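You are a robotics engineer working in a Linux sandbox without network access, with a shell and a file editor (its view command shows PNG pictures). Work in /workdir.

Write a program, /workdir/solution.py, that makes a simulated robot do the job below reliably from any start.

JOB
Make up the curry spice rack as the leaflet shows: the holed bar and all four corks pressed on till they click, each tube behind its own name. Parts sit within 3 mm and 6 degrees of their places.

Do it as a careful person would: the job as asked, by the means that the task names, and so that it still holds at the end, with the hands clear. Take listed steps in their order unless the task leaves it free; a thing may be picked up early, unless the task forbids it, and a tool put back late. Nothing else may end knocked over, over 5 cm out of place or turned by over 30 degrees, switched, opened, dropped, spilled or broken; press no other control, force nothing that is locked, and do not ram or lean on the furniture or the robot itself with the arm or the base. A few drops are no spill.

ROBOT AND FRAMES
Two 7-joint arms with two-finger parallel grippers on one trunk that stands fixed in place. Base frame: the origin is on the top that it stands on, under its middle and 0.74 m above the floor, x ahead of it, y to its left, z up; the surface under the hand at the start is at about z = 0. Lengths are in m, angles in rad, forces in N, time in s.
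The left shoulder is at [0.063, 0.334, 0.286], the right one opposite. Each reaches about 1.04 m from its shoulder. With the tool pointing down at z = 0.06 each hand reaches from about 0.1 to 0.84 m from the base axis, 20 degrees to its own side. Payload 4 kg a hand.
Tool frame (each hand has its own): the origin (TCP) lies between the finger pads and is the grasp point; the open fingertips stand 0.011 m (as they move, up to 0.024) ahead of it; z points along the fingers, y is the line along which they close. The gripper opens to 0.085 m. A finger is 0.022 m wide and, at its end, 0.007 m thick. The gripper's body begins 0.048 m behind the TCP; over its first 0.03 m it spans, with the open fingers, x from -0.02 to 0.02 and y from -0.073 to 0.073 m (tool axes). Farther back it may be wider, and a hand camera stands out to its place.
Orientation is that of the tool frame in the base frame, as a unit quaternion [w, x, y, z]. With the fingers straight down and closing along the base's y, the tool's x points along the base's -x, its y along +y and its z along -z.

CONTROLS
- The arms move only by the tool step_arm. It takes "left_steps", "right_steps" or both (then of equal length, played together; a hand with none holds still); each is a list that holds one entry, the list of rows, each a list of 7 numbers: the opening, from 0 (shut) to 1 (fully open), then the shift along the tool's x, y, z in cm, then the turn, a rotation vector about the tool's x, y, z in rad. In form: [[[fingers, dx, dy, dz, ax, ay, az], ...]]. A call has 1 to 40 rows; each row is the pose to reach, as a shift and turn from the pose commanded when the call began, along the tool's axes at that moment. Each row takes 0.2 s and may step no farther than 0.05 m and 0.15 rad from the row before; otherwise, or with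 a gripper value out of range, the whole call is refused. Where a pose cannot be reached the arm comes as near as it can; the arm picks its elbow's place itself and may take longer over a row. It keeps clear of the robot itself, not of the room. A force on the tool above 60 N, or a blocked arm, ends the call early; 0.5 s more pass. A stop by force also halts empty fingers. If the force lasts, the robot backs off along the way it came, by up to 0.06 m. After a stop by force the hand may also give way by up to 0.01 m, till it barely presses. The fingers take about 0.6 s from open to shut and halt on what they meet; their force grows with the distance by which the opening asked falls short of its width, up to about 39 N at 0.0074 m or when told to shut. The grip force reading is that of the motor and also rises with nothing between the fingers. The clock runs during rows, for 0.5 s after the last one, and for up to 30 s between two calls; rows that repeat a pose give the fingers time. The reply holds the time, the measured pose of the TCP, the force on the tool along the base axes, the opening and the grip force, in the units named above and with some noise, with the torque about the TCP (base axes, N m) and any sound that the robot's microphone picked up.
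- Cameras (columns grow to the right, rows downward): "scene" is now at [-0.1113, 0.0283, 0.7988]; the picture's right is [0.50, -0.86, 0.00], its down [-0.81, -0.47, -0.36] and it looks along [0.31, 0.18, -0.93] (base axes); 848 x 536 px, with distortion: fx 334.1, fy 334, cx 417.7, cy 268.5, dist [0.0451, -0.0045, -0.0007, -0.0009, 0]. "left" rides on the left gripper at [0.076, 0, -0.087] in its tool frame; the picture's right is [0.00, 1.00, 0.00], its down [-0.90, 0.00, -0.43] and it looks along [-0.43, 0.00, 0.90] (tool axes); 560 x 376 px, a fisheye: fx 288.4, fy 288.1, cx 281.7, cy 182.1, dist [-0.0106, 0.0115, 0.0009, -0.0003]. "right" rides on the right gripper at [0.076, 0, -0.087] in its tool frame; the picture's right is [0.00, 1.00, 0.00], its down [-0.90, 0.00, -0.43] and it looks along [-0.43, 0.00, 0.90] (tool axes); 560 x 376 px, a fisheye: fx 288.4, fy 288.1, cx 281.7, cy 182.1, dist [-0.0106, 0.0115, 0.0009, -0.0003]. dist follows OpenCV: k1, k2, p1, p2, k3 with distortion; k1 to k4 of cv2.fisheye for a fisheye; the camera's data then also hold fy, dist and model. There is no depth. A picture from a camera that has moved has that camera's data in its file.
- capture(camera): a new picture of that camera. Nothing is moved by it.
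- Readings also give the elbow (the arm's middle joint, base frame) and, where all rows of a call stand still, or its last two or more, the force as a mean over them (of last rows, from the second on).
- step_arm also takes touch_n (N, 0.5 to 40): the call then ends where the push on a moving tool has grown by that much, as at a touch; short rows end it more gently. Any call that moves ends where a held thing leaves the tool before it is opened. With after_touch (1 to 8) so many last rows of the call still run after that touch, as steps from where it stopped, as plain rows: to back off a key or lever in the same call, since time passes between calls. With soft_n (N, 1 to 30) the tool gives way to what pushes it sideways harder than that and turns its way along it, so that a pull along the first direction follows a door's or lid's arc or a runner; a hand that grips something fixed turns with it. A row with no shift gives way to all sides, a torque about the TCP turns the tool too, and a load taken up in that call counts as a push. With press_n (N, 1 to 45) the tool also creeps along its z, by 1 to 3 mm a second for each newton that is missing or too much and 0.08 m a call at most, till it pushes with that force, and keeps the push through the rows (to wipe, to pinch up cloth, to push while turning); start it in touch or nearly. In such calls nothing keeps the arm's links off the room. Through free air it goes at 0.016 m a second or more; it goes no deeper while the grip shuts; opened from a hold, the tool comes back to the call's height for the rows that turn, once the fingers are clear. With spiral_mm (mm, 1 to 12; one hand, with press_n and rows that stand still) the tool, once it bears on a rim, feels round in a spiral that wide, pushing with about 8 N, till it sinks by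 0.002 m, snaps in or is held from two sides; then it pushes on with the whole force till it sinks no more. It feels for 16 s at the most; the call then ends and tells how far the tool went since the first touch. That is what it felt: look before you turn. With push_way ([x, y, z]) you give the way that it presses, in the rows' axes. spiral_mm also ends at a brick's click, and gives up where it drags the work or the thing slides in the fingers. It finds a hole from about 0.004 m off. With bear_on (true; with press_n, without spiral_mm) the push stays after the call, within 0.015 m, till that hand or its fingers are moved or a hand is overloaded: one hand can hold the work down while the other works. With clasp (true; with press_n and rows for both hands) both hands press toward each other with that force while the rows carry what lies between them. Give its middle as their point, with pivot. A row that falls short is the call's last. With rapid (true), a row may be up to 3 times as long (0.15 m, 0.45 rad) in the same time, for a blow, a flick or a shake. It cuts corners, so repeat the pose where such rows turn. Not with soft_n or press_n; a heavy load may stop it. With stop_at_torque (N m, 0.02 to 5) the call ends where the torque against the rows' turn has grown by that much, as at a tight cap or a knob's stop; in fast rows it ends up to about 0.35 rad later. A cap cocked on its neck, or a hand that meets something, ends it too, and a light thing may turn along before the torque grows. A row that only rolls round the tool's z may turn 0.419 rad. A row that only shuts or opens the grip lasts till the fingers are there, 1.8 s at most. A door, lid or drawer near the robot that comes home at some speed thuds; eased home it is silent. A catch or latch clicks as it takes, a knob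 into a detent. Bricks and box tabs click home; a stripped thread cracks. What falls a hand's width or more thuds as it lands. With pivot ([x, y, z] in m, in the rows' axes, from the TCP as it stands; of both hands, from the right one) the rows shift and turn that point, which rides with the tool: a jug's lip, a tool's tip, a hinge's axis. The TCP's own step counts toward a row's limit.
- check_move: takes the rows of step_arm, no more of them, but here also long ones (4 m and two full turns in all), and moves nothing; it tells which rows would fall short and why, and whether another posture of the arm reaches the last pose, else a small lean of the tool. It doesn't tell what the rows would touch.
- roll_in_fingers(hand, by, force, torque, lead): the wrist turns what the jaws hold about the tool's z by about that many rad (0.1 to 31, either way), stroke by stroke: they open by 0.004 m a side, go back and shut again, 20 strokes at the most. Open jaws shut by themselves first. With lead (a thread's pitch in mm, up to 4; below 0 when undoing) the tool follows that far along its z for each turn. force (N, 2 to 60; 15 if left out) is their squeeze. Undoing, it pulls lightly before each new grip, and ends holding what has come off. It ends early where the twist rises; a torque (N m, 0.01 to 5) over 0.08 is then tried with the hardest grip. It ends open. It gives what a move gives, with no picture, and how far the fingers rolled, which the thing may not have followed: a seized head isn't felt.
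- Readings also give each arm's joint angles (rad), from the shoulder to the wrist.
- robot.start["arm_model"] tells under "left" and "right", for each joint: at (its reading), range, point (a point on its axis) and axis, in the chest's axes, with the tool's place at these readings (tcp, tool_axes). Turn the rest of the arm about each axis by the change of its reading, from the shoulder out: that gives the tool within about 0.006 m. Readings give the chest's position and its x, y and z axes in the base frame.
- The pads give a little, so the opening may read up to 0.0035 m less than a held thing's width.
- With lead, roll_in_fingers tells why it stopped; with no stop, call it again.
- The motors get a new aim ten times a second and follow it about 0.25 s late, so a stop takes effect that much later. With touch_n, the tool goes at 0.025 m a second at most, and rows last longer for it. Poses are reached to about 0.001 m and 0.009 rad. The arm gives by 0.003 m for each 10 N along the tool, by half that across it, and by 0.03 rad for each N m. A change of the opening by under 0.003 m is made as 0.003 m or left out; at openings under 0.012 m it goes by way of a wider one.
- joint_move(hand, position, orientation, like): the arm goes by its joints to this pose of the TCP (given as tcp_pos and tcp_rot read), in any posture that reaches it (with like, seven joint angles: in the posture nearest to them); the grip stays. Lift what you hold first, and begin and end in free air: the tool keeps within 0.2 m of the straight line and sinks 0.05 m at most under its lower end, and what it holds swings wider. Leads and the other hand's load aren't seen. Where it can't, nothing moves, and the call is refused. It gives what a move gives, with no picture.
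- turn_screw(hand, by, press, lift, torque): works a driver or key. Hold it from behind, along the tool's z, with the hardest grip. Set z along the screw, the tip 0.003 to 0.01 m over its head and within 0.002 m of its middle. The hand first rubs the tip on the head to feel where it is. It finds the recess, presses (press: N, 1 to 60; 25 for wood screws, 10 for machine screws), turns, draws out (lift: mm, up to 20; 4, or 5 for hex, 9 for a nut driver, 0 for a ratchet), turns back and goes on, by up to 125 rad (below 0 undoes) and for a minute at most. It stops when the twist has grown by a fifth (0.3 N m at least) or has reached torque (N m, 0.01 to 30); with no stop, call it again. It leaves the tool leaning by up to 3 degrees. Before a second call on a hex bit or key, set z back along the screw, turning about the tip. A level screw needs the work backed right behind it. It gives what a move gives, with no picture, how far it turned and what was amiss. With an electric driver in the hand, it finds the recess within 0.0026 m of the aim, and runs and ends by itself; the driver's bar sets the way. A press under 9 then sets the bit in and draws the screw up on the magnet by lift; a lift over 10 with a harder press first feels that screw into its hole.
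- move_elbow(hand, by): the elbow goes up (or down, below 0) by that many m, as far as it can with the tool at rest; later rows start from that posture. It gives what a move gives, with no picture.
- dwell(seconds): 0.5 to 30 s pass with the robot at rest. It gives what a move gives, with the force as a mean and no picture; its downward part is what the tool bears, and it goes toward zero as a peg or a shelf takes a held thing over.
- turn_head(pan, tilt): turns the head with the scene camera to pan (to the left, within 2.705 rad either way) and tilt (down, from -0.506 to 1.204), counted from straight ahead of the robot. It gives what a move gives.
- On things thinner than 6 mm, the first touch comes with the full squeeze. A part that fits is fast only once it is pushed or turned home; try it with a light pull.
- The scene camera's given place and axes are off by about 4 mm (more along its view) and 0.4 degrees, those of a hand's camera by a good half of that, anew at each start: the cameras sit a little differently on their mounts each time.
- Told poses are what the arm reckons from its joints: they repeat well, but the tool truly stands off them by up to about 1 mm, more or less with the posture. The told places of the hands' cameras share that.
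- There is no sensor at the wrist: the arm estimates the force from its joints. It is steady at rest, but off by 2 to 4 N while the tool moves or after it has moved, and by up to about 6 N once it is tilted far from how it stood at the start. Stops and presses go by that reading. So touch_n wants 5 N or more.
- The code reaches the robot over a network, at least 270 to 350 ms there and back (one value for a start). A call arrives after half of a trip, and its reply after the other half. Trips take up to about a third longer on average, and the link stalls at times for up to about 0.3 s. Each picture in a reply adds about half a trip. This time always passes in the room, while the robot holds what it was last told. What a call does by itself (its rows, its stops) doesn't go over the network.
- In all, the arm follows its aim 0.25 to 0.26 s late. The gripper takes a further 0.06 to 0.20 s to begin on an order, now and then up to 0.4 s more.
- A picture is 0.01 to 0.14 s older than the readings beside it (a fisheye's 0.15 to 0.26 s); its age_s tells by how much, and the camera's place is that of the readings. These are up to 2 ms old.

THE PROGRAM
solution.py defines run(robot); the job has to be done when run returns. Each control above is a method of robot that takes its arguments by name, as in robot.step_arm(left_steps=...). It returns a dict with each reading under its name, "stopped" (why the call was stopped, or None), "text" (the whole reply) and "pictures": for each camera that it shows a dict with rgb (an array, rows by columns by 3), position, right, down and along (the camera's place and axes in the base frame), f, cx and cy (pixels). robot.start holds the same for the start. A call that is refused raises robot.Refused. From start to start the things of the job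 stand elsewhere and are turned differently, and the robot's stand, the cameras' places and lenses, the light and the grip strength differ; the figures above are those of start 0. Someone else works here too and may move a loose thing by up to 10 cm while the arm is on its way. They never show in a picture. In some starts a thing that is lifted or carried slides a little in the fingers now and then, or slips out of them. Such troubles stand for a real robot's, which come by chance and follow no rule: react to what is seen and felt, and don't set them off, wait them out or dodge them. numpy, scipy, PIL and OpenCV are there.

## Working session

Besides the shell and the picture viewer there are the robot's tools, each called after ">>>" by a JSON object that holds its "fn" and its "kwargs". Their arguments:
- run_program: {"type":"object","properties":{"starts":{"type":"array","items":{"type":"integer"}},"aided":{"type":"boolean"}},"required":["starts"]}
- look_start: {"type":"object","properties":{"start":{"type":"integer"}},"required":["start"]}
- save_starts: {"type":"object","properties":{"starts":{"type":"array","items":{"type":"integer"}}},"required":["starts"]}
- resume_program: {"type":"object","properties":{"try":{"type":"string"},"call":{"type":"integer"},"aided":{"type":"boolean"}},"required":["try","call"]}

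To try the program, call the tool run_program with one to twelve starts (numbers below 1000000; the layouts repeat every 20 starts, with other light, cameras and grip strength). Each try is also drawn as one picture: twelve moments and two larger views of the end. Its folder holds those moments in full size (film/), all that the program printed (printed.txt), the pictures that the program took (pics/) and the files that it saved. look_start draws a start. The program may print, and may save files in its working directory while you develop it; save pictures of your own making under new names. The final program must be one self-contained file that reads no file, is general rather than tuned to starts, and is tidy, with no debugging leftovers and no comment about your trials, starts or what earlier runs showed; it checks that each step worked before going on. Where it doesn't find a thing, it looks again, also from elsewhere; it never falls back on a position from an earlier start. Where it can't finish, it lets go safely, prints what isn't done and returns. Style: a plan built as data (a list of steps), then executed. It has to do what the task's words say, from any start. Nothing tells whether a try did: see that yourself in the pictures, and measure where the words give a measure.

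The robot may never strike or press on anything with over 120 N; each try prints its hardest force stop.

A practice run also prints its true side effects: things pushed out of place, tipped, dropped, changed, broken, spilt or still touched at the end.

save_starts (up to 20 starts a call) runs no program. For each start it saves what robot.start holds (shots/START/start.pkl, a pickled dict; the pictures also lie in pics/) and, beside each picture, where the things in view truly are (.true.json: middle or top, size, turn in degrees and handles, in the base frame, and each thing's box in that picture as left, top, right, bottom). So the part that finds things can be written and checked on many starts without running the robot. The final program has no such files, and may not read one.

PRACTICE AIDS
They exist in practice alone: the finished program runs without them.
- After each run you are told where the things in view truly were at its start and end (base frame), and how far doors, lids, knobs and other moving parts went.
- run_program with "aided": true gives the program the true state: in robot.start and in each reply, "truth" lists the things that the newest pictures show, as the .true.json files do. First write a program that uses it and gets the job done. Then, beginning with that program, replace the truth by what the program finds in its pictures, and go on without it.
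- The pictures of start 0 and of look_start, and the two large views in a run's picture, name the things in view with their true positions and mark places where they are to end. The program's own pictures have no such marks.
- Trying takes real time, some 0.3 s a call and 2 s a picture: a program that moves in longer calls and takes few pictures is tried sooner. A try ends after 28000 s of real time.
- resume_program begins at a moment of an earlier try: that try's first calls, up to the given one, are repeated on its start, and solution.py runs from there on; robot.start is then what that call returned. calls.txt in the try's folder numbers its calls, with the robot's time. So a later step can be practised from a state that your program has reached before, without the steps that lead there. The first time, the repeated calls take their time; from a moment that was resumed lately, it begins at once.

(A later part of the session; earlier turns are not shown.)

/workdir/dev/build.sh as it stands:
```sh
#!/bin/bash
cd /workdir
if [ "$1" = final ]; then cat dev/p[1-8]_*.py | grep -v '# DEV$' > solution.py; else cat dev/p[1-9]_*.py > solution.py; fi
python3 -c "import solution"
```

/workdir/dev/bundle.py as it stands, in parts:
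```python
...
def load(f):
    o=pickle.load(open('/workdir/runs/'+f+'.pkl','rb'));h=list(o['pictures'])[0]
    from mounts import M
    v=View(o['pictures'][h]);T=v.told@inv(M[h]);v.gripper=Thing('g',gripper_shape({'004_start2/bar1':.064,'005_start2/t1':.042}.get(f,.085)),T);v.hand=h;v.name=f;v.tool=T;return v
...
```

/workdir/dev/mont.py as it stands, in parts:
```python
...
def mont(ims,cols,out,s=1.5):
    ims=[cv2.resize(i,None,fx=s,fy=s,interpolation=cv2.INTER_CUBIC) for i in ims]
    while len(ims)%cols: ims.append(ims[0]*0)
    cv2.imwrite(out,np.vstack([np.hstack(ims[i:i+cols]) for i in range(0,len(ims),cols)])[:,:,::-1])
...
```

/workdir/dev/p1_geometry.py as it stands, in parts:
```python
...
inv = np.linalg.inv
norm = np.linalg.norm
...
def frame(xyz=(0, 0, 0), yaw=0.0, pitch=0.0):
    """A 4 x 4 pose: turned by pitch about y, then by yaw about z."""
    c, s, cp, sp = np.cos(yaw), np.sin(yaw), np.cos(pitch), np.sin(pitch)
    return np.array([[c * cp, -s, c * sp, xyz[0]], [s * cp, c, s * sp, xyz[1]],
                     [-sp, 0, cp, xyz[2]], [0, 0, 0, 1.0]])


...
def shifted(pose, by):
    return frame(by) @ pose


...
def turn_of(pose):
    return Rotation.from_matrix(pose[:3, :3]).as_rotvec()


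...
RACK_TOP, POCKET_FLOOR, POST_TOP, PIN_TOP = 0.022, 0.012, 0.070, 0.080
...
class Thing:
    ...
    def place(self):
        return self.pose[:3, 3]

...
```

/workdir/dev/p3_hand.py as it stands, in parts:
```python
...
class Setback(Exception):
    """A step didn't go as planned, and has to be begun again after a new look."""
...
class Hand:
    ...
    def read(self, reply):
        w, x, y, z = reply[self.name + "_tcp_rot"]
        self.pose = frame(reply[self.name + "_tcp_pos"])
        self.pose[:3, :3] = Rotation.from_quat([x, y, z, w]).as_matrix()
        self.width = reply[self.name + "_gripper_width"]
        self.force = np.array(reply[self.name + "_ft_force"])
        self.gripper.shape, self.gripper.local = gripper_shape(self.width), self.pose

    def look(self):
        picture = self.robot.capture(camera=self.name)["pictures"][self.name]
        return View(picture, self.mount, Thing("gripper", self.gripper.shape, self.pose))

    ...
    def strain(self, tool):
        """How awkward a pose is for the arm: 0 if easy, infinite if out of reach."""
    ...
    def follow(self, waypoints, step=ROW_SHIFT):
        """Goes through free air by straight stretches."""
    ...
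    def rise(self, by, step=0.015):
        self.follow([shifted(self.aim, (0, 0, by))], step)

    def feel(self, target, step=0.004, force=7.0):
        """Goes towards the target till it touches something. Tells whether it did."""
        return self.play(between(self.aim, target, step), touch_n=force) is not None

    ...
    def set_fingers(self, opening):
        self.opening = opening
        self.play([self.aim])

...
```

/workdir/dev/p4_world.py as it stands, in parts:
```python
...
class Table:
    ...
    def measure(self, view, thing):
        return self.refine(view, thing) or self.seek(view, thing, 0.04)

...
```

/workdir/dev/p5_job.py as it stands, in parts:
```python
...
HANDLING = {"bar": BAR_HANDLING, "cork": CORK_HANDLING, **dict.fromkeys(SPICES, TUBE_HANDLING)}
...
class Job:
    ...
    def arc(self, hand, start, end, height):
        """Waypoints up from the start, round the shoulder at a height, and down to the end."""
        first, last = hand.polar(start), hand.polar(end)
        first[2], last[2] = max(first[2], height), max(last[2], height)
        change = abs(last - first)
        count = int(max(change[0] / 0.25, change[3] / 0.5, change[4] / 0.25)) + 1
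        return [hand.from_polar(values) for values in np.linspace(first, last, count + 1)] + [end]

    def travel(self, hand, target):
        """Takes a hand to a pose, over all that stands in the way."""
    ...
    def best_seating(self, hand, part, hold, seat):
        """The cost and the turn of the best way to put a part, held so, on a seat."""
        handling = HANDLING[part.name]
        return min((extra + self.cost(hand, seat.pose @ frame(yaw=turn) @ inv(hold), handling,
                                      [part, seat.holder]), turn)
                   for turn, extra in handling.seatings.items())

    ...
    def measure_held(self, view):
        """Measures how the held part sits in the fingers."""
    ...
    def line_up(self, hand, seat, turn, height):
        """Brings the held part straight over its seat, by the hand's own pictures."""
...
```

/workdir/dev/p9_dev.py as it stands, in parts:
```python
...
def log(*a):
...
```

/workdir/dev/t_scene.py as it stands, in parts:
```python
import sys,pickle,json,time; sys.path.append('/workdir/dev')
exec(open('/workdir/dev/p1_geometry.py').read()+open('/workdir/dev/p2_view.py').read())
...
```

```bash
cd /workdir && cat dev/p5_job.py
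```

```text
# ---------------------------------------------------------------- the job

# How a part is taken and put: its width and the opening to come with; the height on it
# that the pads take, and how far the fingertips reach past that; the yaws of the hand on
# it; the yaws that it may have on its seat, each with a cost; how far over its seat it
# first meets what takes it; and how far it is lifted straight.
Handling = namedtuple("Handling", "width opening height depth spins seatings entry lift")
ACROSS_ROW = [turn + skew for turn in (0, PI) for skew in (0, -0.4, 0.4)]
BAR_HANDLING = Handling(BAR_WIDTH, 0.058, 0.006, 0.0045, (0, PI), {0: 0, PI: 0},
                        PIN_TOP - POST_TOP, 0.04)
TUBE_HANDLING = Handling(2 * TUBE_RADIUS, 0.040, 0.092, 0.004, ACROSS_ROW, {0: 0, PI: 8},
                         POST_TOP + BAR_HEIGHT - POCKET_FLOOR, 0.085)
CORK_HANDLING = Handling(2 * CAP_RADIUS, 0.041, 0.020, 0.0065, np.arange(24) * PI / 12,
                         {turn: abs(np.sin(turn)) for turn in ACROSS_ROW}, PLUG_HEIGHT, 0.04)
HANDLING = {"bar": BAR_HANDLING, "cork": CORK_HANDLING, **dict.fromkeys(SPICES, TUBE_HANDLING)}

LEANS = (0, -0.17, 0.17, -0.34, 0.34, -0.52, 0.52)
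TRAVEL_HEIGHT = 0.20
HEAD_POSES = ((0.0, 1.15), (0.45, 1.0), (-0.45, 1.0))
# Roll of the hand, its height, and how far short of the rack it stands.
CALIBRATION_VIEWS = ((-1.9, 0.24, 0.0), (-0.8, 0.13, -0.02), (0.3, 0.19, 0.05),
                     (1.2, 0.13, 0.0), (2.2, 0.20, -0.04))
SWEEP_PLACES = ((0.15, 0.0), (0.12, 0.14), (0.30, 0.08), (0.42, 0.15), (0.36, 0.34),
                (0.25, 0.50))
TRIES = 5


class Job:
    def __init__(self, robot):
        self.robot = robot
        self.hands = {name: Hand(robot, name) for name in ("left", "right")}
        self.table = Table(self.hands.values())
        self.head, self.scene_shift = None, np.zeros(3)
        self.held = None
        self.fitted = {}

    @property
    def rack(self):
        return self.table.named("rack")[0]

    # ---- getting about

    def gap(self, tool, opening, ignored=()):
        """How near the hand at a pose, and what it holds, come to any thing."""
        points = hand_points(opening)
        if self.held:
            points = np.vstack([points, *Thing("", self.held.shape, self.held.local).hulls(0.01)])
        return self.table.clearance(apply(tool, points), [self.held, *ignored])

    def arc(self, hand, start, end, height):
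        """Waypoints up from the start, round the shoulder at a height, and down to the end."""
        first, last = hand.polar(start), hand.polar(end)
        first[2], last[2] = max(first[2], height), max(last[2], height)
        change = abs(last - first)
        count = int(max(change[0] / 0.25, change[3] / 0.5, change[4] / 0.25)) + 1
        return [hand.from_polar(values) for values in np.linspace(first, last, count + 1)] + [end]

    def travel(self, hand, target):
        """Takes a hand to a pose, over all that stands in the way."""
        for other in self.hands.values():
            if other is not hand and target is not hand.parking:
                self.park(other)
        opening = round(max(hand.width, hand.opening), 3)
        for height in TRAVEL_HEIGHT + np.arange(8) * 0.03:
            way = self.arc(hand, hand.aim, target, height)
            poses = [p for a, b in zip(way[:-2], way[1:-1]) for p in between(a, b, 0.02)]
            if all(self.gap(pose, opening) > 0.022 for pose in poses):
                break
        hand.follow(way)

    def park(self, hand):
        if not hand.is_at(hand.parking, 0.03):
            try:
                self.travel(hand, hand.parking)
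            except Setback:
                hand.unwind()

    def viewpoint(self, hand, place, roll, height, short=0.0):
        """A clear pose within reach from which a hand sees a place."""
        x, y = np.subtract(place[:2], hand.shoulder[:2])
        for z in height + np.arange(9) * 0.03:
            tool = hand.from_polar((np.arctan2(y, x), np.hypot(x, y), z, roll, 0))
            values = hand.polar(tool @ frame((short, 0, 0)))
            values[1] = np.clip(values[1], 0.25, 0.62)
            tool = hand.from_polar(values)
            if self.gap(tool, MAX_OPENING) > 0.03:
                break
        return tool

    # ---- looking

    def scene_view(self, head):
        for hand in self.hands.values():
            self.park(hand)
        if head != self.head:
            self.robot.turn_head(pan=head[0], tilt=head[1])
            self.head = head
        view = View(self.robot.capture(camera="scene")["pictures"]["scene"])
        view.told = shifted(view.told, self.scene_shift)
        return view

    def take_stock(self, view):
        """Brings the table up to date with a picture. Gives the kinds still missing."""
        table = self.table
        for thing in [t for t in table.things if t.holder is None and t.name in KINDS]:
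            if table.is_gone(view, thing) and not table.seek(view, thing, 0.13):
                if thing.name not in ("rack", "block"):
                    table.forget(thing)
        missing = []
        for name, count in (("leaflet", 1), ("rack", 1), ("block", 1), ("bar", 1), ("cork", 4)):
            while len(table.named(name)) < count:
                if not table.discover(view, name):
                    missing.append(name)
                    break
        return missing

    def views(self):
        """Ever more pictures of the table: from the head, then from the hands."""
        for head in HEAD_POSES:
            yield self.scene_view(head)
        for (x, y), hand in itertools.product(SWEEP_PLACES, self.hands.values()):
            hand.opening = MAX_OPENING
            self.travel(hand, self.viewpoint(hand, (x, hand.side * y), hand.side * 1.2, 0.22))
            yield hand.look()

    def survey(self, needed):
        for view in self.views():
            missing = self.take_stock(view)
            if not set(missing) & set(needed):
                return view
        raise Setback("can't find the " + " and the ".join(missing))

    def check_surroundings(self, view, place):
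        """Makes sure that the things round a place are still where they were."""
        for thing in self.table.things:
            if (thing.holder is None and thing.name in ("rack", "block", "bar", "cork")
                    and norm(thing.place[:2] - place[:2]) < 0.25
                    and self.table.is_gone(view, thing)):
                self.take_stock(view)
                raise Setback(f"the {thing.name} is no longer where it was")

    # ---- choosing a grasp

    def cost(self, hand, tool, handling, ignored):
        """How unfit a pose is for taking or putting a part; infinite if impossible."""
        raised = shifted(tool, (0, 0, handling.lift))
        strain = max(hand.strain(tool), hand.strain(raised))
        if np.isinf(strain):
            return strain
        gap = min(self.table.clearance(apply(pose, hand_points(handling.opening)), ignored)
                  for pose in (tool, raised))
        if gap < 0.002:
            return np.inf
        return strain + 4 * abs(lean_of(tool)) + 8 * ramp(gap, 0.02, 0.002) ** 2

    def best_seating(self, hand, part, hold, seat):
        """The cost and the turn of the best way to put a part, held so, on a seat."""
        handling = HANDLING[part.name]
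        return min((extra + self.cost(hand, seat.pose @ frame(yaw=turn) @ inv(hold), handling,
                                      [part, seat.holder]), turn)
                   for turn, extra in handling.seatings.items())

    def grasps(self, part, seat):
        """The ways for one hand to take a part to a seat: (cost, hand, part, tool, put)."""
        handling, seatings = HANDLING[part.name], {}
        tips = frame((0, 0, tip_reach(handling.width)))
        for hand, lean, spin in itertools.product(self.hands.values(), LEANS, handling.spins):
            pads = part.pose @ tool_pose((0, 0, handling.height), spin, lean)
            end = pads @ frame((0, 0, handling.depth))
            sunk = 0.0015 + 0.011 * abs(end[2, 0]) - end[2, 3]
            tool = shifted(end, (0, 0, max(sunk, 0))) @ inv(tips)
            cost = self.cost(hand, tool, handling, [part])
            if np.isinf(cost):
                continue
            own_turn = spin if part.name == "cork" else 0
            hold = inv(tool) @ part.pose @ frame(yaw=own_turn)
            key = hand, lean, spin - own_turn
            if key not in seatings:
                seatings[key] = self.best_seating(hand, part, hold, seat)
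            put = seat.pose @ frame(yaw=seatings[key][1]) @ inv(hold)
            cost += seatings[key][0] + 0.15 * abs(hand.polar(put)[3] - hand.polar(tool)[3])
            if np.isfinite(cost):
                yield Grasp(cost, hand, part, tool, hold, put)

    def choose(self, parts, seat):
        """The best of the grasps that the arm finds it can carry through."""
        grasps = sorted((g for part in parts for g in self.grasps(part, seat)), key=lambda g: g.cost)
        for grasp in grasps[:12]:
            hand = grasp.hand
            height = TRAVEL_HEIGHT + 0.06 * (grasp.part.name in SPICES)
            ok = hand.can_follow(self.arc(hand, hand.aim, grasp.tool, height)
                               + self.arc(hand, grasp.tool, grasp.put, height))
            log('grasp', hand.name, round(grasp.cost, 2), hand.polar(grasp.tool).round(2), hand.polar(grasp.put).round(2), ok)  # DEV
            if ok:
                return grasp
        return None

    # ---- taking and putting

    def take(self, grasp):
        hand, part, handling = grasp.hand, grasp.part, HANDLING[grasp.part.name]
        on_part, planned = inv(part.pose) @ grasp.tool, part.place
        hand.opening = handling.opening
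        self.travel(hand, self.arc(hand, grasp.tool, grasp.tool, TRAVEL_HEIGHT)[0])
        for height in (0.04, 0.033):
            view = hand.look()
            self.check_surroundings(view, planned)
            if not self.table.measure(view, part.holder or part):
                raise Setback(f"the {part.name} doesn't show as it should")
            if norm(part.place - planned) > 0.02:
                raise Setback(f"the {part.name} is no longer where it was")
            hand.follow([shifted(part.pose @ on_part, (0, 0, height))], 0.025)
        tool = part.pose @ on_part
        if hand.feel(tool, force=8.0) and not hand.is_at(tool, 0.003):
            raise Setback(f"the fingers met something on the way to the {part.name}")
        hand.set_fingers(0.0)
        if abs(hand.width - handling.width) > 0.004:
            hand.set_fingers(handling.opening)
            raise Setback(f"the fingers didn't close on the {part.name}")
        x, _, z = apply(inv(hand.pose), part.place)
        part.local, part.holder, self.held = grasp.hold.copy(), hand.gripper, part
        part.local[:3, 3] = x, 0, z
        hand.rise(handling.lift, 0.01)

    def measure_held(self, view):
        """Measures how the held part sits in the fingers."""
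        part = self.held
        pads = apply(part.local, (0, 0, HANDLING[part.name].height))
        before = part.local  # DEV
        match = fit(view, [part], self.table.others([part]),
                    (0.002, 0.0005, 0.0005, 0.003, 0.01, 0.005), pads)
        log('held', part, match, before)  # DEV

    def line_up(self, hand, seat, turn, height):
        """Brings the held part straight over its seat, by the hand's own pictures."""
        for _ in range(4):
            view = hand.look()
            self.measure_held(view)
            if not self.table.measure(view, self.rack):
                raise Setback("the rack doesn't show as it should")
            goal = shifted(seat.pose @ frame(yaw=turn), (0, 0, height))
            off = goal[:3, 3] - self.held.place
            askew = norm(turn_of(goal @ inv(self.held.pose)))
            log('off', (off * 1000).round(1), round(askew, 4))  # DEV
            correction = goal @ inv(self.held.pose)
            hand.follow([correction @ hand.aim], 0.01)
            if norm(off[:2]) < 0.001 and abs(off[2]) < 0.003 and askew < 0.015:
                return

    def put(self, hand, seat):
        part, handling = self.held, HANDLING[self.held.name]
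        cost, turn = self.best_seating(hand, part, part.local, seat)
        hover = handling.entry + 0.006

        def over_seat(height):
            return shifted(seat.pose @ frame(yaw=turn) @ inv(part.local), (0, 0, height))

        self.travel(hand, self.arc(hand, over_seat(0), over_seat(0), over_seat(0.16 - seat.place[2])[2, 3])[0])
        view = hand.look()
        self.measure_held(view)
        self.table.measure(view, self.rack)
        hand.follow([over_seat(hover)], 0.02)
        for _ in range(3):
            self.line_up(hand, seat, turn, hover)
            hand.feel(shifted(hand.aim, (0, 0, seat.place[2] - part.place[2] - 0.004)), 0.003)
            short = part.place[2] - seat.place[2]
            log('short', round(short * 1000, 1), hand.force)  # DEV
            if short < 0.005:
                break
            hand.rise(hover - short)
        else:
            raise Setback("didn't go in")
        hand.set_fingers(handling.opening)
        part.local, part.holder, self.held = seat.local, seat.holder, None
        hand.rise(0.04)

    # ---- the steps of the plan

    def get_ready(self):
        for hand in self.hands.values():
            hand.unwind()
        view = self.survey(["rack"])
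        for _ in range(4):
            self.table.discover(view, "tin")

    def calibrate(self, name):
        hand, rack, views = self.hands[name], self.rack, {}
        seen = rack.place
        for roll, height, short in CALIBRATION_VIEWS:
            self.travel(hand, self.viewpoint(hand, rack.place, roll, height, short))
            view = hand.look()
            if self.table.seek(view, rack, 0.03):
                views[view] = rack.local
        parts = self.table.family(rack)
        hand.mount, match = fit_mount(views, parts, self.table.others(parts))
        log('mount', (hand.mount[:3, 3] * 1000).round(2), (turn_of(hand.mount) * 1000).round(1), len(views))  # DEV
        log('calib', rack, match, rack.local)  # DEV
        if not self.scene_shift.any():
            self.scene_shift = rack.place - seen
            for thing in self.table.things:
                if thing.holder is None and thing is not rack:
                    thing.local = shifted(thing.local, self.scene_shift)

    def seat_for(self, name, spice):
        if name == "bar":
            return Thing("seat", None, frame((0, 0, POST_TOP)), self.rack)
        if name == "tube":
            return Thing("seat", None, frame((HOLE_X[SPICES.index(spice)], 0, POCKET_FLOOR)), self.rack)
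        return Thing("seat", None, frame((0, 0, TUBE_HEIGHT - PLUG_HEIGHT)), self.fitted["tube", spice])

    def fit(self, name, spice=None):
        wanted = spice if name == "tube" else name
        self.survey([wanted, "cork", "block"])
        seat = self.seat_for(name, spice)
        parts = [p for p in self.table.named(wanted) if p not in self.fitted.values()]
        grasp = self.choose(parts, seat)
        if grasp is None:
            raise Setback("no grasp")
        self.take(grasp)
        self.put(grasp.hand, seat)
        self.fitted[name, spice] = grasp.part

    def press(self, name, spice=None):
        part = self.fitted[name, spice]
        top = BAR_HEIGHT if name == "bar" else CORK_HEIGHT
        options = [(hand, part.pose @ tool_pose((0, 0, top), spin, lean) @ frame((0, 0, -tip_reach(0))))
                   for hand in self.hands.values() for spin in ACROSS_ROW for lean in LEANS]
        hand, tool = min(options, key=lambda o: o[0].strain(o[1]) + 10 * abs(lean_of(o[1]))
                         + 0.3 * norm(o[0].polar(o[1]) - o[0].polar(o[0].pose)))
        hand.opening = 0.0
        above = shifted(tool, (0, 0, 0.012))
        if hand.is_at(above, 0.06):
            hand.set_fingers(0.0)
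            hand.follow([above])
        else:
            self.travel(hand, above)
        clicks = hand.clicks
        hand.feel(shifted(tool, (0, 0, -0.004)), 0.003)
        for force in (15, 20, 25, 30, 35, 40, 45):
            if hand.clicks == clicks:
                hand.push(force)
                log('press', force, hand.force, ((hand.pose - tool)[:3, 3] * 1000).round(1), hand.clicks - clicks)  # DEV
        hand.rise(0.05)


Grasp = namedtuple("Grasp", "cost hand part tool hold put")

PLAN = (
    [(Job.get_ready,), (Job.calibrate, "left"), (Job.calibrate, "right"),
     (Job.fit, "bar"), (Job.press, "bar")]
    + [(Job.fit, "tube", spice) for spice in SPICES]
    + [(action, "cork", spice) for spice in SPICES for action in (Job.fit, Job.press)])


def run(robot):
    robot = Spy(robot)  # DEV
    job = Job(robot)
    for action, *details in PLAN:
        log('STEP', action.__name__, *details)  # DEV
        for _ in range(3):
            try:
                action(job, *details)
                break
            except Setback as setback:
                log('SETBACK', setback)
                if job.held:
                    for h in job.hands.values(): h.look()
                    return
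        else:
            return
```

```bash
cd /workdir && cat runs/006_start2/printed.txt | cut -c1-220; ls runs/006_start2 runs/006_start2/pics; cat dev/mont.py
```

```text
[0 0s] STEP get_ready
[6 22s] seek leaflet q=0.54 at [0.5408 0.1207 0.    ] d=[540.8 120.7   0. ] r=[-1.8  0.   3.1]
[6 22s] seek rack q=0.83 at [0.3139 0.1208 0.    ] d=[313.9 120.8   0. ] r=[ -0.   -0.  -90.1] ERR [6.9 5.8 0. ] yaw -0.1 tilt 0/0.0
[6 22s] seek block q=0.74 at [ 0.3736 -0.1862  0.    ] d=[ 373.6 -186.2    0. ] r=[ 0.   0.  32.5]
[6 22s] tubes [[0.0, 0.92, 0.28, 0.0], [0.04, 0.0, 0.11, 0.77], [0.63, 0.0, 0.15, 0.04], [0.0, 0.0, 0.65, 0.0]]
[6 22s] seek bar q=0.90 at [0.3779 0.3804 0.    ] d=[377.9 380.4   0. ] r=[ 0.   0.  11.2] ERR [ 7.9 11.4  0. ] yaw 0.2 tilt 0/0.0
[6 22s] seek cork q=0.99 at [0.218  0.2373 0.    ] d=[218.  237.3   0. ] r=[0. 0. 0.] ERR [5.  8.3 0. ] yaw -11.0 tilt 0/0.0
[6 22s] seek cork q=0.99 at [0.1841 0.0727 0.    ] d=[184.1  72.7   0. ] r=[0. 0. 0.] ERR [4.1 6.7 0. ] yaw -61.0 tilt 0/0.0
[6 22s] seek cork q=0.93 at [0.3512 0.2742 0.    ] d=[351.2 274.2   0. ] r=[0. 0. 0.] ERR [8.2 9.2 0. ] yaw -76.0 tilt 0/0.0
[6 22s] seek cork q=0.84 at [0.4363 0.194  0.    ] d=[436.3 194.    0. ] r=[0. 0. 0.] ERR [8.3 8.  0. ] yaw 40.0 tilt 0/0.0
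[6 22s] seek tin q=0.69 at [ 0.6588 -0.28    0.    ] d=[ 658.8 -280.     0. ] r=[0. 0. 0.]
[6 22s] seek tin q=0.65 at [ 0.6588 -0.4008  0.    ] d=[ 658.8 -400.8    0. ] r=[0. 0. 0.]
[6 22s] seek tin q=0.54 at [0.6818 0.6183 0.    ] d=[681.8 618.3   0. ] r=[0. 0. 0.]
[6 22s] seek tin q=0.47 at [0.6725 0.4959 0.    ] d=[672.5 495.9   0. ] r=[0. 0. 0.]
[6 22s] STEP calibrate left
[8 32s] seek rack q=0.88 at [0.3074 0.1127 0.    ] d=[-6.5 -8.1  0. ] r=[0.  0.  0.3] ERR [ 0.4 -2.3  0. ] yaw 0.2 tilt 0/0.0
[10 37s] seek rack q=0.60 at [0.3083 0.1129 0.    ] d=[0.9 0.2 0. ] r=[0. 0. 0.] ERR [ 1.3 -2.1  0. ] yaw 0.2 tilt 0/0.0
[12 41s] seek rack q=0.83 at [0.3094 0.1151 0.    ] d=[1.1 2.2 0. ] r=[0.  0.  0.1] ERR [2.4 0.1 0. ] yaw 0.3 tilt 0/0.0
[14 45s] seek rack q=0.45 at [0.3083 0.1157 0.    ] d=[-1.1  0.6  0. ] r=[ 0.   0.  -0.1] ERR [1.3 0.7 0. ] yaw 0.1 tilt 0/0.0
[16 50s] seek rack q=0.71 at [0.3062 0.1162 0.    ] d=[-2.1  0.5  0. ] r=[ 0.  0. -0.] ERR [-0.8  1.2  0. ] yaw 0.1 tilt 0/0.0
[16 50s] mount [-0.72  2.19 -2.92] [2.7 7.5 6.4] 5
[16 50s] calib rack q=0.94 at [0.3074 0.1148 0.    ] d=[0. 0. 0.] r=[0. 0. 0.] ERR [ 0.4 -0.2  0. ] yaw -0.1 tilt 0/0.0
[16 50s] STEP calibrate right
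[19 66s] seek rack q=0.71 at [0.312  0.1169 0.    ] d=[4.5 2.1 0. ] r=[ 0.  0. -0.] ERR [5.  1.9 0. ] yaw -0.2 tilt 0/0.0
[21 70s] seek rack q=0.61 at [0.3075 0.1189 0.    ] d=[-4.5  2.   0. ] r=[0.  0.  0.1] ERR [0.5 3.9 0. ] yaw -0.0 tilt 0/0.0
[23 74s] seek rack q=0.78 at [0.3037 0.1165 0.    ] d=[-3.8 -2.4  0. ] r=[ 0.   0.  -0.2] ERR [-3.3  1.5  0. ] yaw -0.2 tilt 0/0.0
[25 78s] seek rack q=0.58 at [0.3042 0.1133 0.    ] d=[ 0.5 -3.2  0. ] r=[0.  0.  0.2] ERR [-2.8 -1.7  0. ] yaw -0.0 tilt 0/0.0
[27 82s] seek rack q=0.73 at [0.3067 0.1109 0.    ] d=[ 2.5 -2.3  0. ] r=[ 0.   0.  -0.1] ERR [-0.3 -4.1  0. ] yaw -0.2 tilt 0/0.0
[27 82s] mount [2.14 0.69 3.46] [-4.7  5.3 -4. ] 5
[27 82s] calib rack q=0.83 at [0.3078 0.1149 0.    ] d=[0. 0. 0.] r=[0. 0. 0.] ERR [ 0.8 -0.1  0. ] yaw 0.1 tilt 0/0.0
[27 82s] STEP fit bar
[31 93s] grasp left 0.23 [0.14 0.31 0.02 0.45 0.  ] [-0.72  0.33  0.09 -0.45  0.  ] True
[33 99s] refine bar q=0.99 at [0.3701 0.3695 0.    ] d=[-1.4 -4.9  0. ] r=[ 0.   0.  -0.2] ERR [0.1 0.5 0. ] yaw 0.0 tilt 0/0.0
[35 102s] refine bar q=0.95 at [0.3698 0.3693 0.    ] d=[-0.3 -0.1  0. ] r=[0.  0.  0.1] ERR [-0.2  0.3  0. ] yaw 0.1 tilt 0/0.0
[41 115s] held bar q=0.85 at [0.3085 0.1151 0.1598] d=[-0.2 -0.9  0. ] r=[ 0.  -0.2  0.1] ERR [ 0.5  0.1 -0.2] yaw -0.6 tilt 1/0.6
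[41 115s] refine rack q=0.00 at [0.3078 0.1149 0.    ] d=[0. 0. 0.] r=[0. 0. 0.] ERR [ 0.8 -0.1  0. ] yaw 0.1 tilt 0/0.0
[41 115s] seek rack q=0.35 at [0.3078 0.1149 0.    ] d=[0. 0. 0.] r=[0. 0. 0.] ERR [ 0.8 -0.1  0. ] yaw 0.1 tilt 0/0.0
[43 117s] held bar q=0.85 at [0.3084 0.1153 0.0852] d=[0.1 0.2 0.4] r=[-0.   0.1  0. ] ERR [ 0.4 -0.7  0.2] yaw -0.0 tilt 0/0.1
[43 117s] refine rack q=0.00 at [0.3078 0.1149 0.    ] d=[0. 0. 0.] r=[0. 0. 0.] ERR [ 0.8 -0.1  0. ] yaw 0.1 tilt 0/0.0
[43 117s] seek rack q=0.35 at [0.3078 0.1149 0.    ] d=[0. 0. 0.] r=[0. 0. 0.] ERR [ 0.8 -0.1  0. ] yaw 0.1 tilt 0/0.0
[43 117s] SETBACK the rack doesn't show as it should
runs/006_start2:
calls.txt
cap006.pkl
cap008.pkl
cap010.pkl
cap012.pkl
cap014.pkl
cap016.pkl
cap019.pkl
cap021.pkl
cap023.pkl
cap025.pkl
cap027.pkl
cap030.pkl
cap033.pkl
cap035.pkl
cap041.pkl
cap043.pkl
cap044.pkl
cap045.pkl
film
film.png
pics
printed.txt
solution.py

runs/006_start2/pics:
000_left.json
000_left.png
000_right.json
000_right.png
000_scene.json
000_scene.png
008_scene.json
008_scene.png
011_left.json
011_left.png
013_left.json
013_left.png
016_left.json
016_left.png
018_left.json
018_left.png
021_left.json
021_left.png
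026_right.json
026_right.png
028_right.json
028_right.png
031_right.json
031_right.png
033_right.json
033_right.png
036_right.json
036_right.png
040_scene.json
040_scene.png
044_left.json
044_left.png
046_left.json
046_left.png
054_left.json
054_left.png
056_left.json
056_left.png
057_left.json
057_left.png
058_right.json
058_right.png
import pickle,cv2,numpy as np,sys
def mont(ims,cols,out,s=1.5):
    ims=[cv2.resize(i,None,fx=s,fy=s,interpolation=cv2.INTER_CUBIC) for i in ims]
    while len(ims)%cols: ims.append(ims[0]*0)
    cv2.imwrite(out,np.vstack([np.hstack(ims[i:i+cols]) for i in range(0,len(ims),cols)])[:,:,::-1])
def pic(f): return list(pickle.load(open(f,'rb'))['pictures'].values())[0]
def project(p,P):
    R=np.array([p['right'],p['down'],p['along']]);c=(np.asarray(P)-p['position'])@R.T
    k=p['dist']
    if p['model']=='fisheye':
        r=np.hypot(c[...,0],c[...,1])+1e-12;t=np.arctan2(r,c[...,2]);t2=t*t
        s=t*(1+t2*(k[0]+t2*(k[1]+t2*(k[2]+t2*k[3]))))/r;x=c[...,0]*s;y=c[...,1]*s
    else:
        a=c[...,0]/c[...,2];b=c[...,1]/c[...,2];r=a*a+b*b;g=1+r*(k[0]+r*(k[1]+r*k[4]))
        x=a*g+2*k[2]*a*b+k[3]*(r+2*a*a);y=b*g+k[2]*(r+2*b*b)+2*k[3]*a*b
    return np.stack([p['f']*x+p['cx'],p['fy']*y+p['cy']],-1)
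def plane(p,o,u,v,ur,vr,res=.00025,grid=True):
    U,V=np.meshgrid(np.arange(ur[0],ur[1],res),np.arange(vr[1],vr[0],-res))
    uv=project(p,np.array(o)+U[...,None]*np.array(u)+V[...,None]*np.array(v)).astype(np.float32)
    im=cv2.remap(p['rgb'],uv[...,0],uv[...,1],cv2.INTER_CUBIC)
    if grid:
        for a in range(int(np.ceil(ur[0]*100)),int(ur[1]*100)+1):
            for b in range(int(np.ceil(vr[0]*100)),int(vr[1]*100)+1):
                cv2.circle(im,(int(round((a/100-ur[0])/res)),int(round((vr[1]-b/100)/res))),2 if a%5==0 and b%5==0 else 1,(0,255,255),-1)
    return im
```

View /workdir/start0/pics/000_scene.png

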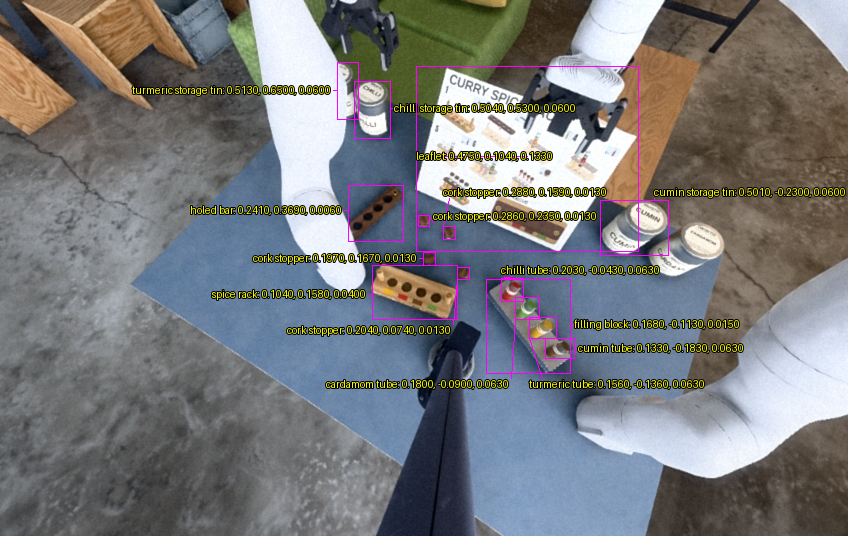

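```bash
cd /workdir && cat > dev/show.py <<'EOF'
import sys,pickle,glob
sys.path.append('/workdir/dev')
from mont import *
run=glob.glob(f'/workdir/runs/{sys.argv[1]}*')[0]
ims=[]
for n in sys.argv[2:]:
    last,o=pickle.load(open(f'{run}/cap{int(n):03d}.pkl','rb'))
    name,p=list(o['pictures'].items())[0]
    im=np.ascontiguousarray(p['rgb'] if name=='scene' else p['rgb'][::-1,::-1]).copy()
    if name=='scene' and len(sys.argv)>3: im=cv2.resize(im,(560,376))
    cv2.putText(im,f'{n} {name}',(5,15),0,.5,(255,255,0),1)
    ims.append(im)
n=len(ims)
mont(ims,1 if n==1 else 2 if n<=4 else 3,'/tmp/m.png',2 if n==1 else 1.4 if n<=4 else 1)
EOF
python3 dev/show.py 006 33 35 41 43
```

```text
(no output)
```

View /tmp/m.png

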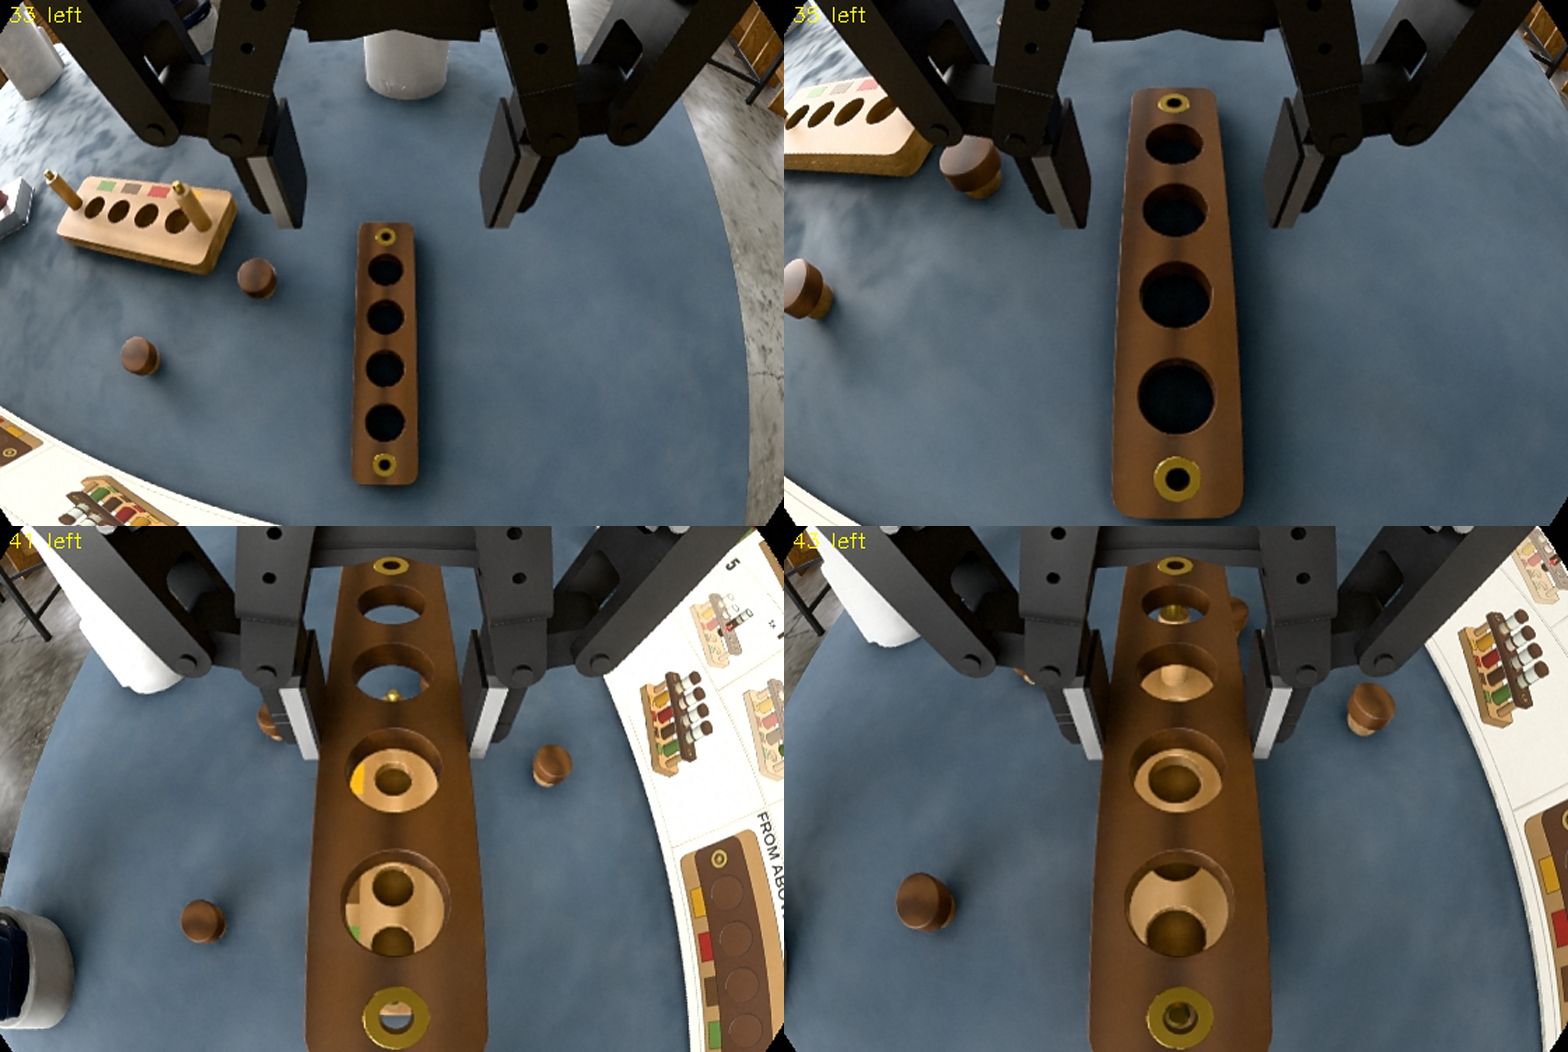

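```bash
cd /workdir && python3 - <<'EOF'
import re
p='dev/p5_job.py'
s=open(p).read()
a=s.index("    def line_up(self"); b=s.index("    # ---- the steps of the plan")
s=s[:a]+'''    def line_up(self, hand, seat, hover, aside):
        """Brings the held part to a pose over its seat, by pictures taken from there or beside."""
        def tool(y):
            return seat.pose @ shifted(hover, (0, y, 0)) @ inv(self.held.local)

        for _ in range(4):
            hand.follow([tool(aside)], 0.02)
            view = hand.look()
            self.measure_held(view)
            if not self.table.measure(view, self.rack):
                raise Setback("the rack doesn't show as it should")
            off = inv(seat.pose @ shifted(hover, (0, aside, 0))) @ self.held.pose
            log('off', (off[:3, 3] * 1000).round(1), turn_of(off).round(3))  # DEV
            if norm(off[:3, 3]) < 0.002 and norm(turn_of(off)) < 0.02:
                break
        hand.follow([tool(0)], 0.02)

    def put(self, hand, seat):
        part, handling = self.held, HANDLING[self.held.name]
        cost, turn = self.best_seating(hand, part, part.local, seat)
        hover = frame((0, 0, handling.entry + 0.007), turn)

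        def high(y):
            return seat.pose @ frame((0, y, 0.16 - seat.place[2]), turn) @ inv(part.local)

        aside = min((-handling.aside, handling.aside), key=lambda y: hand.strain(high(y)))
        self.travel(hand, self.arc(hand, high(aside), high(aside), 0)[0])
        view = hand.look()
        self.measure_held(view)
        self.table.measure(view, self.rack)
        for _ in range(3):
            self.line_up(hand, seat, hover, aside)
            hand.feel(shifted(hand.aim, (0, 0, seat.place[2] - part.place[2] - 0.004)), 0.003)
            short = part.place[2] - seat.place[2]
            log('short', round(short * 1000, 1), hand.force)  # DEV
            if short < 0.005:
                break
            hand.rise(hover[2, 3] - short)
        else:
            raise Setback("didn't go in")
        hand.set_fingers(handling.opening)
        part.local, part.holder, self.held = seat.local, seat.holder, None
        hand.rise(0.04)

'''+s[b:]
s=s.replace('entry lift")','entry lift aside")').replace("PIN_TOP - POST_TOP, 0.04)","PIN_TOP - POST_TOP, 0.04, 0.055)").replace("POCKET_FLOOR, 0.085)","POCKET_FLOOR, 0.085, 0)").replace("PLUG_HEIGHT, 0.04)","PLUG_HEIGHT, 0.04, 0)")
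open(p,'w').write(s)
EOF
dev/build.sh
```

```text
(no output)
```

>>> {"fn": "run_program", "kwargs": {"starts": [2], "aided": true}}

```text
start 2: the program ran to its end; ended at 527 s after 240 calls; force stops 0; side effects: none; picture: runs/007_start2/film.png
truly, at the start (base frame, m): spice rack middle [0.307, 0.115, 0.04], turned -90.0 degrees; turmeric tube middle [0.381, -0.208, 0.063], turned -57.0 degrees; chilli tube middle [0.325, -0.121, 0.063], turned -57.0 degrees; cumin tube middle [0.409, -0.252, 0.063], turned -57.0 degrees; cardamom tube middle [0.353, -0.165, 0.063], turned -57.0 degrees; holed bar middle [0.37, 0.369, 0.006], turned 11.0 degrees; cork stopper middle [0.18, 0.066, 0.013], turned 61.0 degrees; cork stopper middle [0.343, 0.265, 0.013], turned -104.0 degrees; cork stopper middle [0.213, 0.229, 0.013], turned -169.0 degrees; cork stopper middle [0.428, 0.186, 0.013], turned -40.0 degrees; chilli storage tin middle [0.654, 0.48, 0.06], turned -94.0 degrees; leaflet middle [0.622, 0.121, 0.133], turned -87.0 degrees; cumin storage tin middle [0.651, -0.28, 0.06], turned -96.0 degrees; filling block middle [0.367, -0.187, 0.015], turned -57.0 degrees; turmeric storage tin middle [0.663, 0.6, 0.06], turned -85.0 degrees; cardamom storage tin middle [0.652, -0.4, 0.06], turned -96.0 degrees
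truly, at the end (base frame, m): spice rack middle [0.308, 0.115, 0.04], turned -90.0 degrees; turmeric tube middle [0.308, 0.172, 0.07], turned -90.0 degrees; chilli tube middle [0.308, 0.135, 0.07], turned -90.0 degrees; cumin tube middle [0.308, 0.097, 0.07], turned -90.0 degrees; cardamom tube middle [0.308, 0.058, 0.07], turned -90.0 degrees; holed bar middle [0.308, 0.115, 0.076], turned -90.0 degrees; cork stopper middle [0.308, 0.135, 0.127], turned 45.0 degrees; cork stopper middle [0.308, 0.058, 0.127], turned -119.0 degrees; cork stopper middle [0.308, 0.097, 0.127], turned 162.0 degrees; cork stopper middle [0.308, 0.172, 0.127], turned -55.0 degrees; filling block middle [0.367, -0.187, 0.015], turned -57.0 degrees; leaflet middle [0.622, 0.121, 0.133], turned -87.0 degrees
] press 15 [-0.1 -2.1 14.5] [1.1 0.8 0.7] 0
[187 419s] HEARD snap
[187 419s] press 20 [-0.6 -3.2 19.2] [ 0.9  0.7 -0.2] 1
[188 421s] STEP fit cork cumin
[191 429s] grasp right 0.36 [1.31 0.58 0.04 0.39 0.  ] [1.04 0.49 0.15 0.14 0.  ] True
[194 442s] refine cork q=0.94 at [0.215  0.2297 0.    ] d=[ 3.5 -1.4  0. ] r=[0. 0. 0.] ERR [2.  0.7 0. ] yaw -11.0 tilt 0/0.0
[196 445s] refine cork q=0.78 at [0.2142 0.2296 0.    ] d=[-0.8 -0.1  0. ] r=[0. 0. 0.] ERR [1.2 0.6 0. ] yaw -11.0 tilt 0/0.0
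[202 456s] held cork q=0.94 at [0.3102 0.0971 0.1601] d=[-0.4  0.2 -0. ] r=[ 0.   0.1 -0. ] ERR [0.3 0.1 0.1] yaw -71.4 tilt 0/0.3
[202 456s] refine rack q=0.83 at [0.3088 0.1152 0.    ] d=[-0.  -0.5  0. ] r=[ 0.  0. -0.] ERR [0.8 0.2 0. ] yaw 0.4 tilt 0/0.0
[204 458s] held cork q=0.98 at [0.3083 0.0962 0.1337] d=[-0.3 -0.  -0.1] r=[-0.   0.1  0. ] ERR [ 0.3 -0.8 -0.3] yaw -71.4 tilt 0/0.3
[204 458s] refine rack q=0.80 at [0.3087 0.1155 0.    ] d=[-0.2  0.3  0. ] r=[0. 0. 0.] ERR [0.7 0.5 0. ] yaw 0.4 tilt 0/0.0
[204 458s] off [ 0.3 -0.6 -0.3] [-0.006 -0.     0.004]
[206 462s] short 1.4 [1.6 1.4 2.6]
[208 465s] STEP press cork cumin
[212 472s] HEARD snap
[212 472s] press 15 [-0.6 -3.2 13.8] [ 1.   0.3 -0.2] 1
[213 474s] STEP fit cork cardamom
[216 482s] grasp left 0.35 [-0.21  0.29  0.04 -0.7   0.  ] [-0.83  0.37  0.15 -0.33  0.  ] True
[218 489s] refine cork q=0.94 at [0.3439 0.2649 0.    ] d=[-1.  -3.4  0. ] r=[0. 0. 0.] ERR [ 0.9 -0.1  0. ] yaw -76.0 tilt 0/0.0
[220 492s] refine cork q=0.84 at [0.3441 0.2649 0.    ] d=[0.2 0.  0. ] r=[0. 0. 0.] ERR [ 1.1 -0.1  0. ] yaw -76.0 tilt 0/0.0
[226 503s] held cork q=0.76 at [0.309  0.0586 0.1599] d=[-0.8 -0.7 -0.1] r=[-0.  -0.2  0. ] ERR [-0.   0.5 -0.1] yaw 28.2 tilt 1/0.2
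[226 503s] refine rack q=0.88 at [0.3084 0.1156 0.    ] d=[-0.2  0.2  0. ] r=[ 0.   0.  -0.3] ERR [ 0.4 -0.4  0. ] yaw 0.1 tilt 0/0.0
[228 506s] held cork q=0.81 at [0.3085 0.0584 0.1342] d=[ 0.9  0.5 -0. ] r=[-0.  -0.3 -0. ] ERR [0.5 0.3 0.2] yaw 28.6 tilt 1/0.5
[228 506s] refine rack q=0.87 at [0.308  0.1153 0.    ] d=[-0.5 -0.3  0. ] r=[0. 0. 0.] ERR [-0.  -0.7  0. ] yaw 0.1 tilt 0/0.0
[228 506s] off [ 0.  -0.4  0.2] [-0.    -0.009 -0.009]
[230 510s] short 1.5 [-0.9 -3.3  0.5]
[232 513s] STEP press cork cardamom
[236 520s] press 15 [ 0.2 -2.5 15. ] [ 1.8 -1.1  0.8] 0
[237 521s] press 20 [-0.3 -1.2 19.5] [ 1.9 -1.2  0.6] 0
[238 523s] press 25 [-0.8 -0.3 24. ] [ 2.2 -1.4  0.5] 0
[239 525s] HEARD snap
[239 525s] press 30 [-1.6  0.3 31.2] [ 2.  -1.1 -0.3] 1
```

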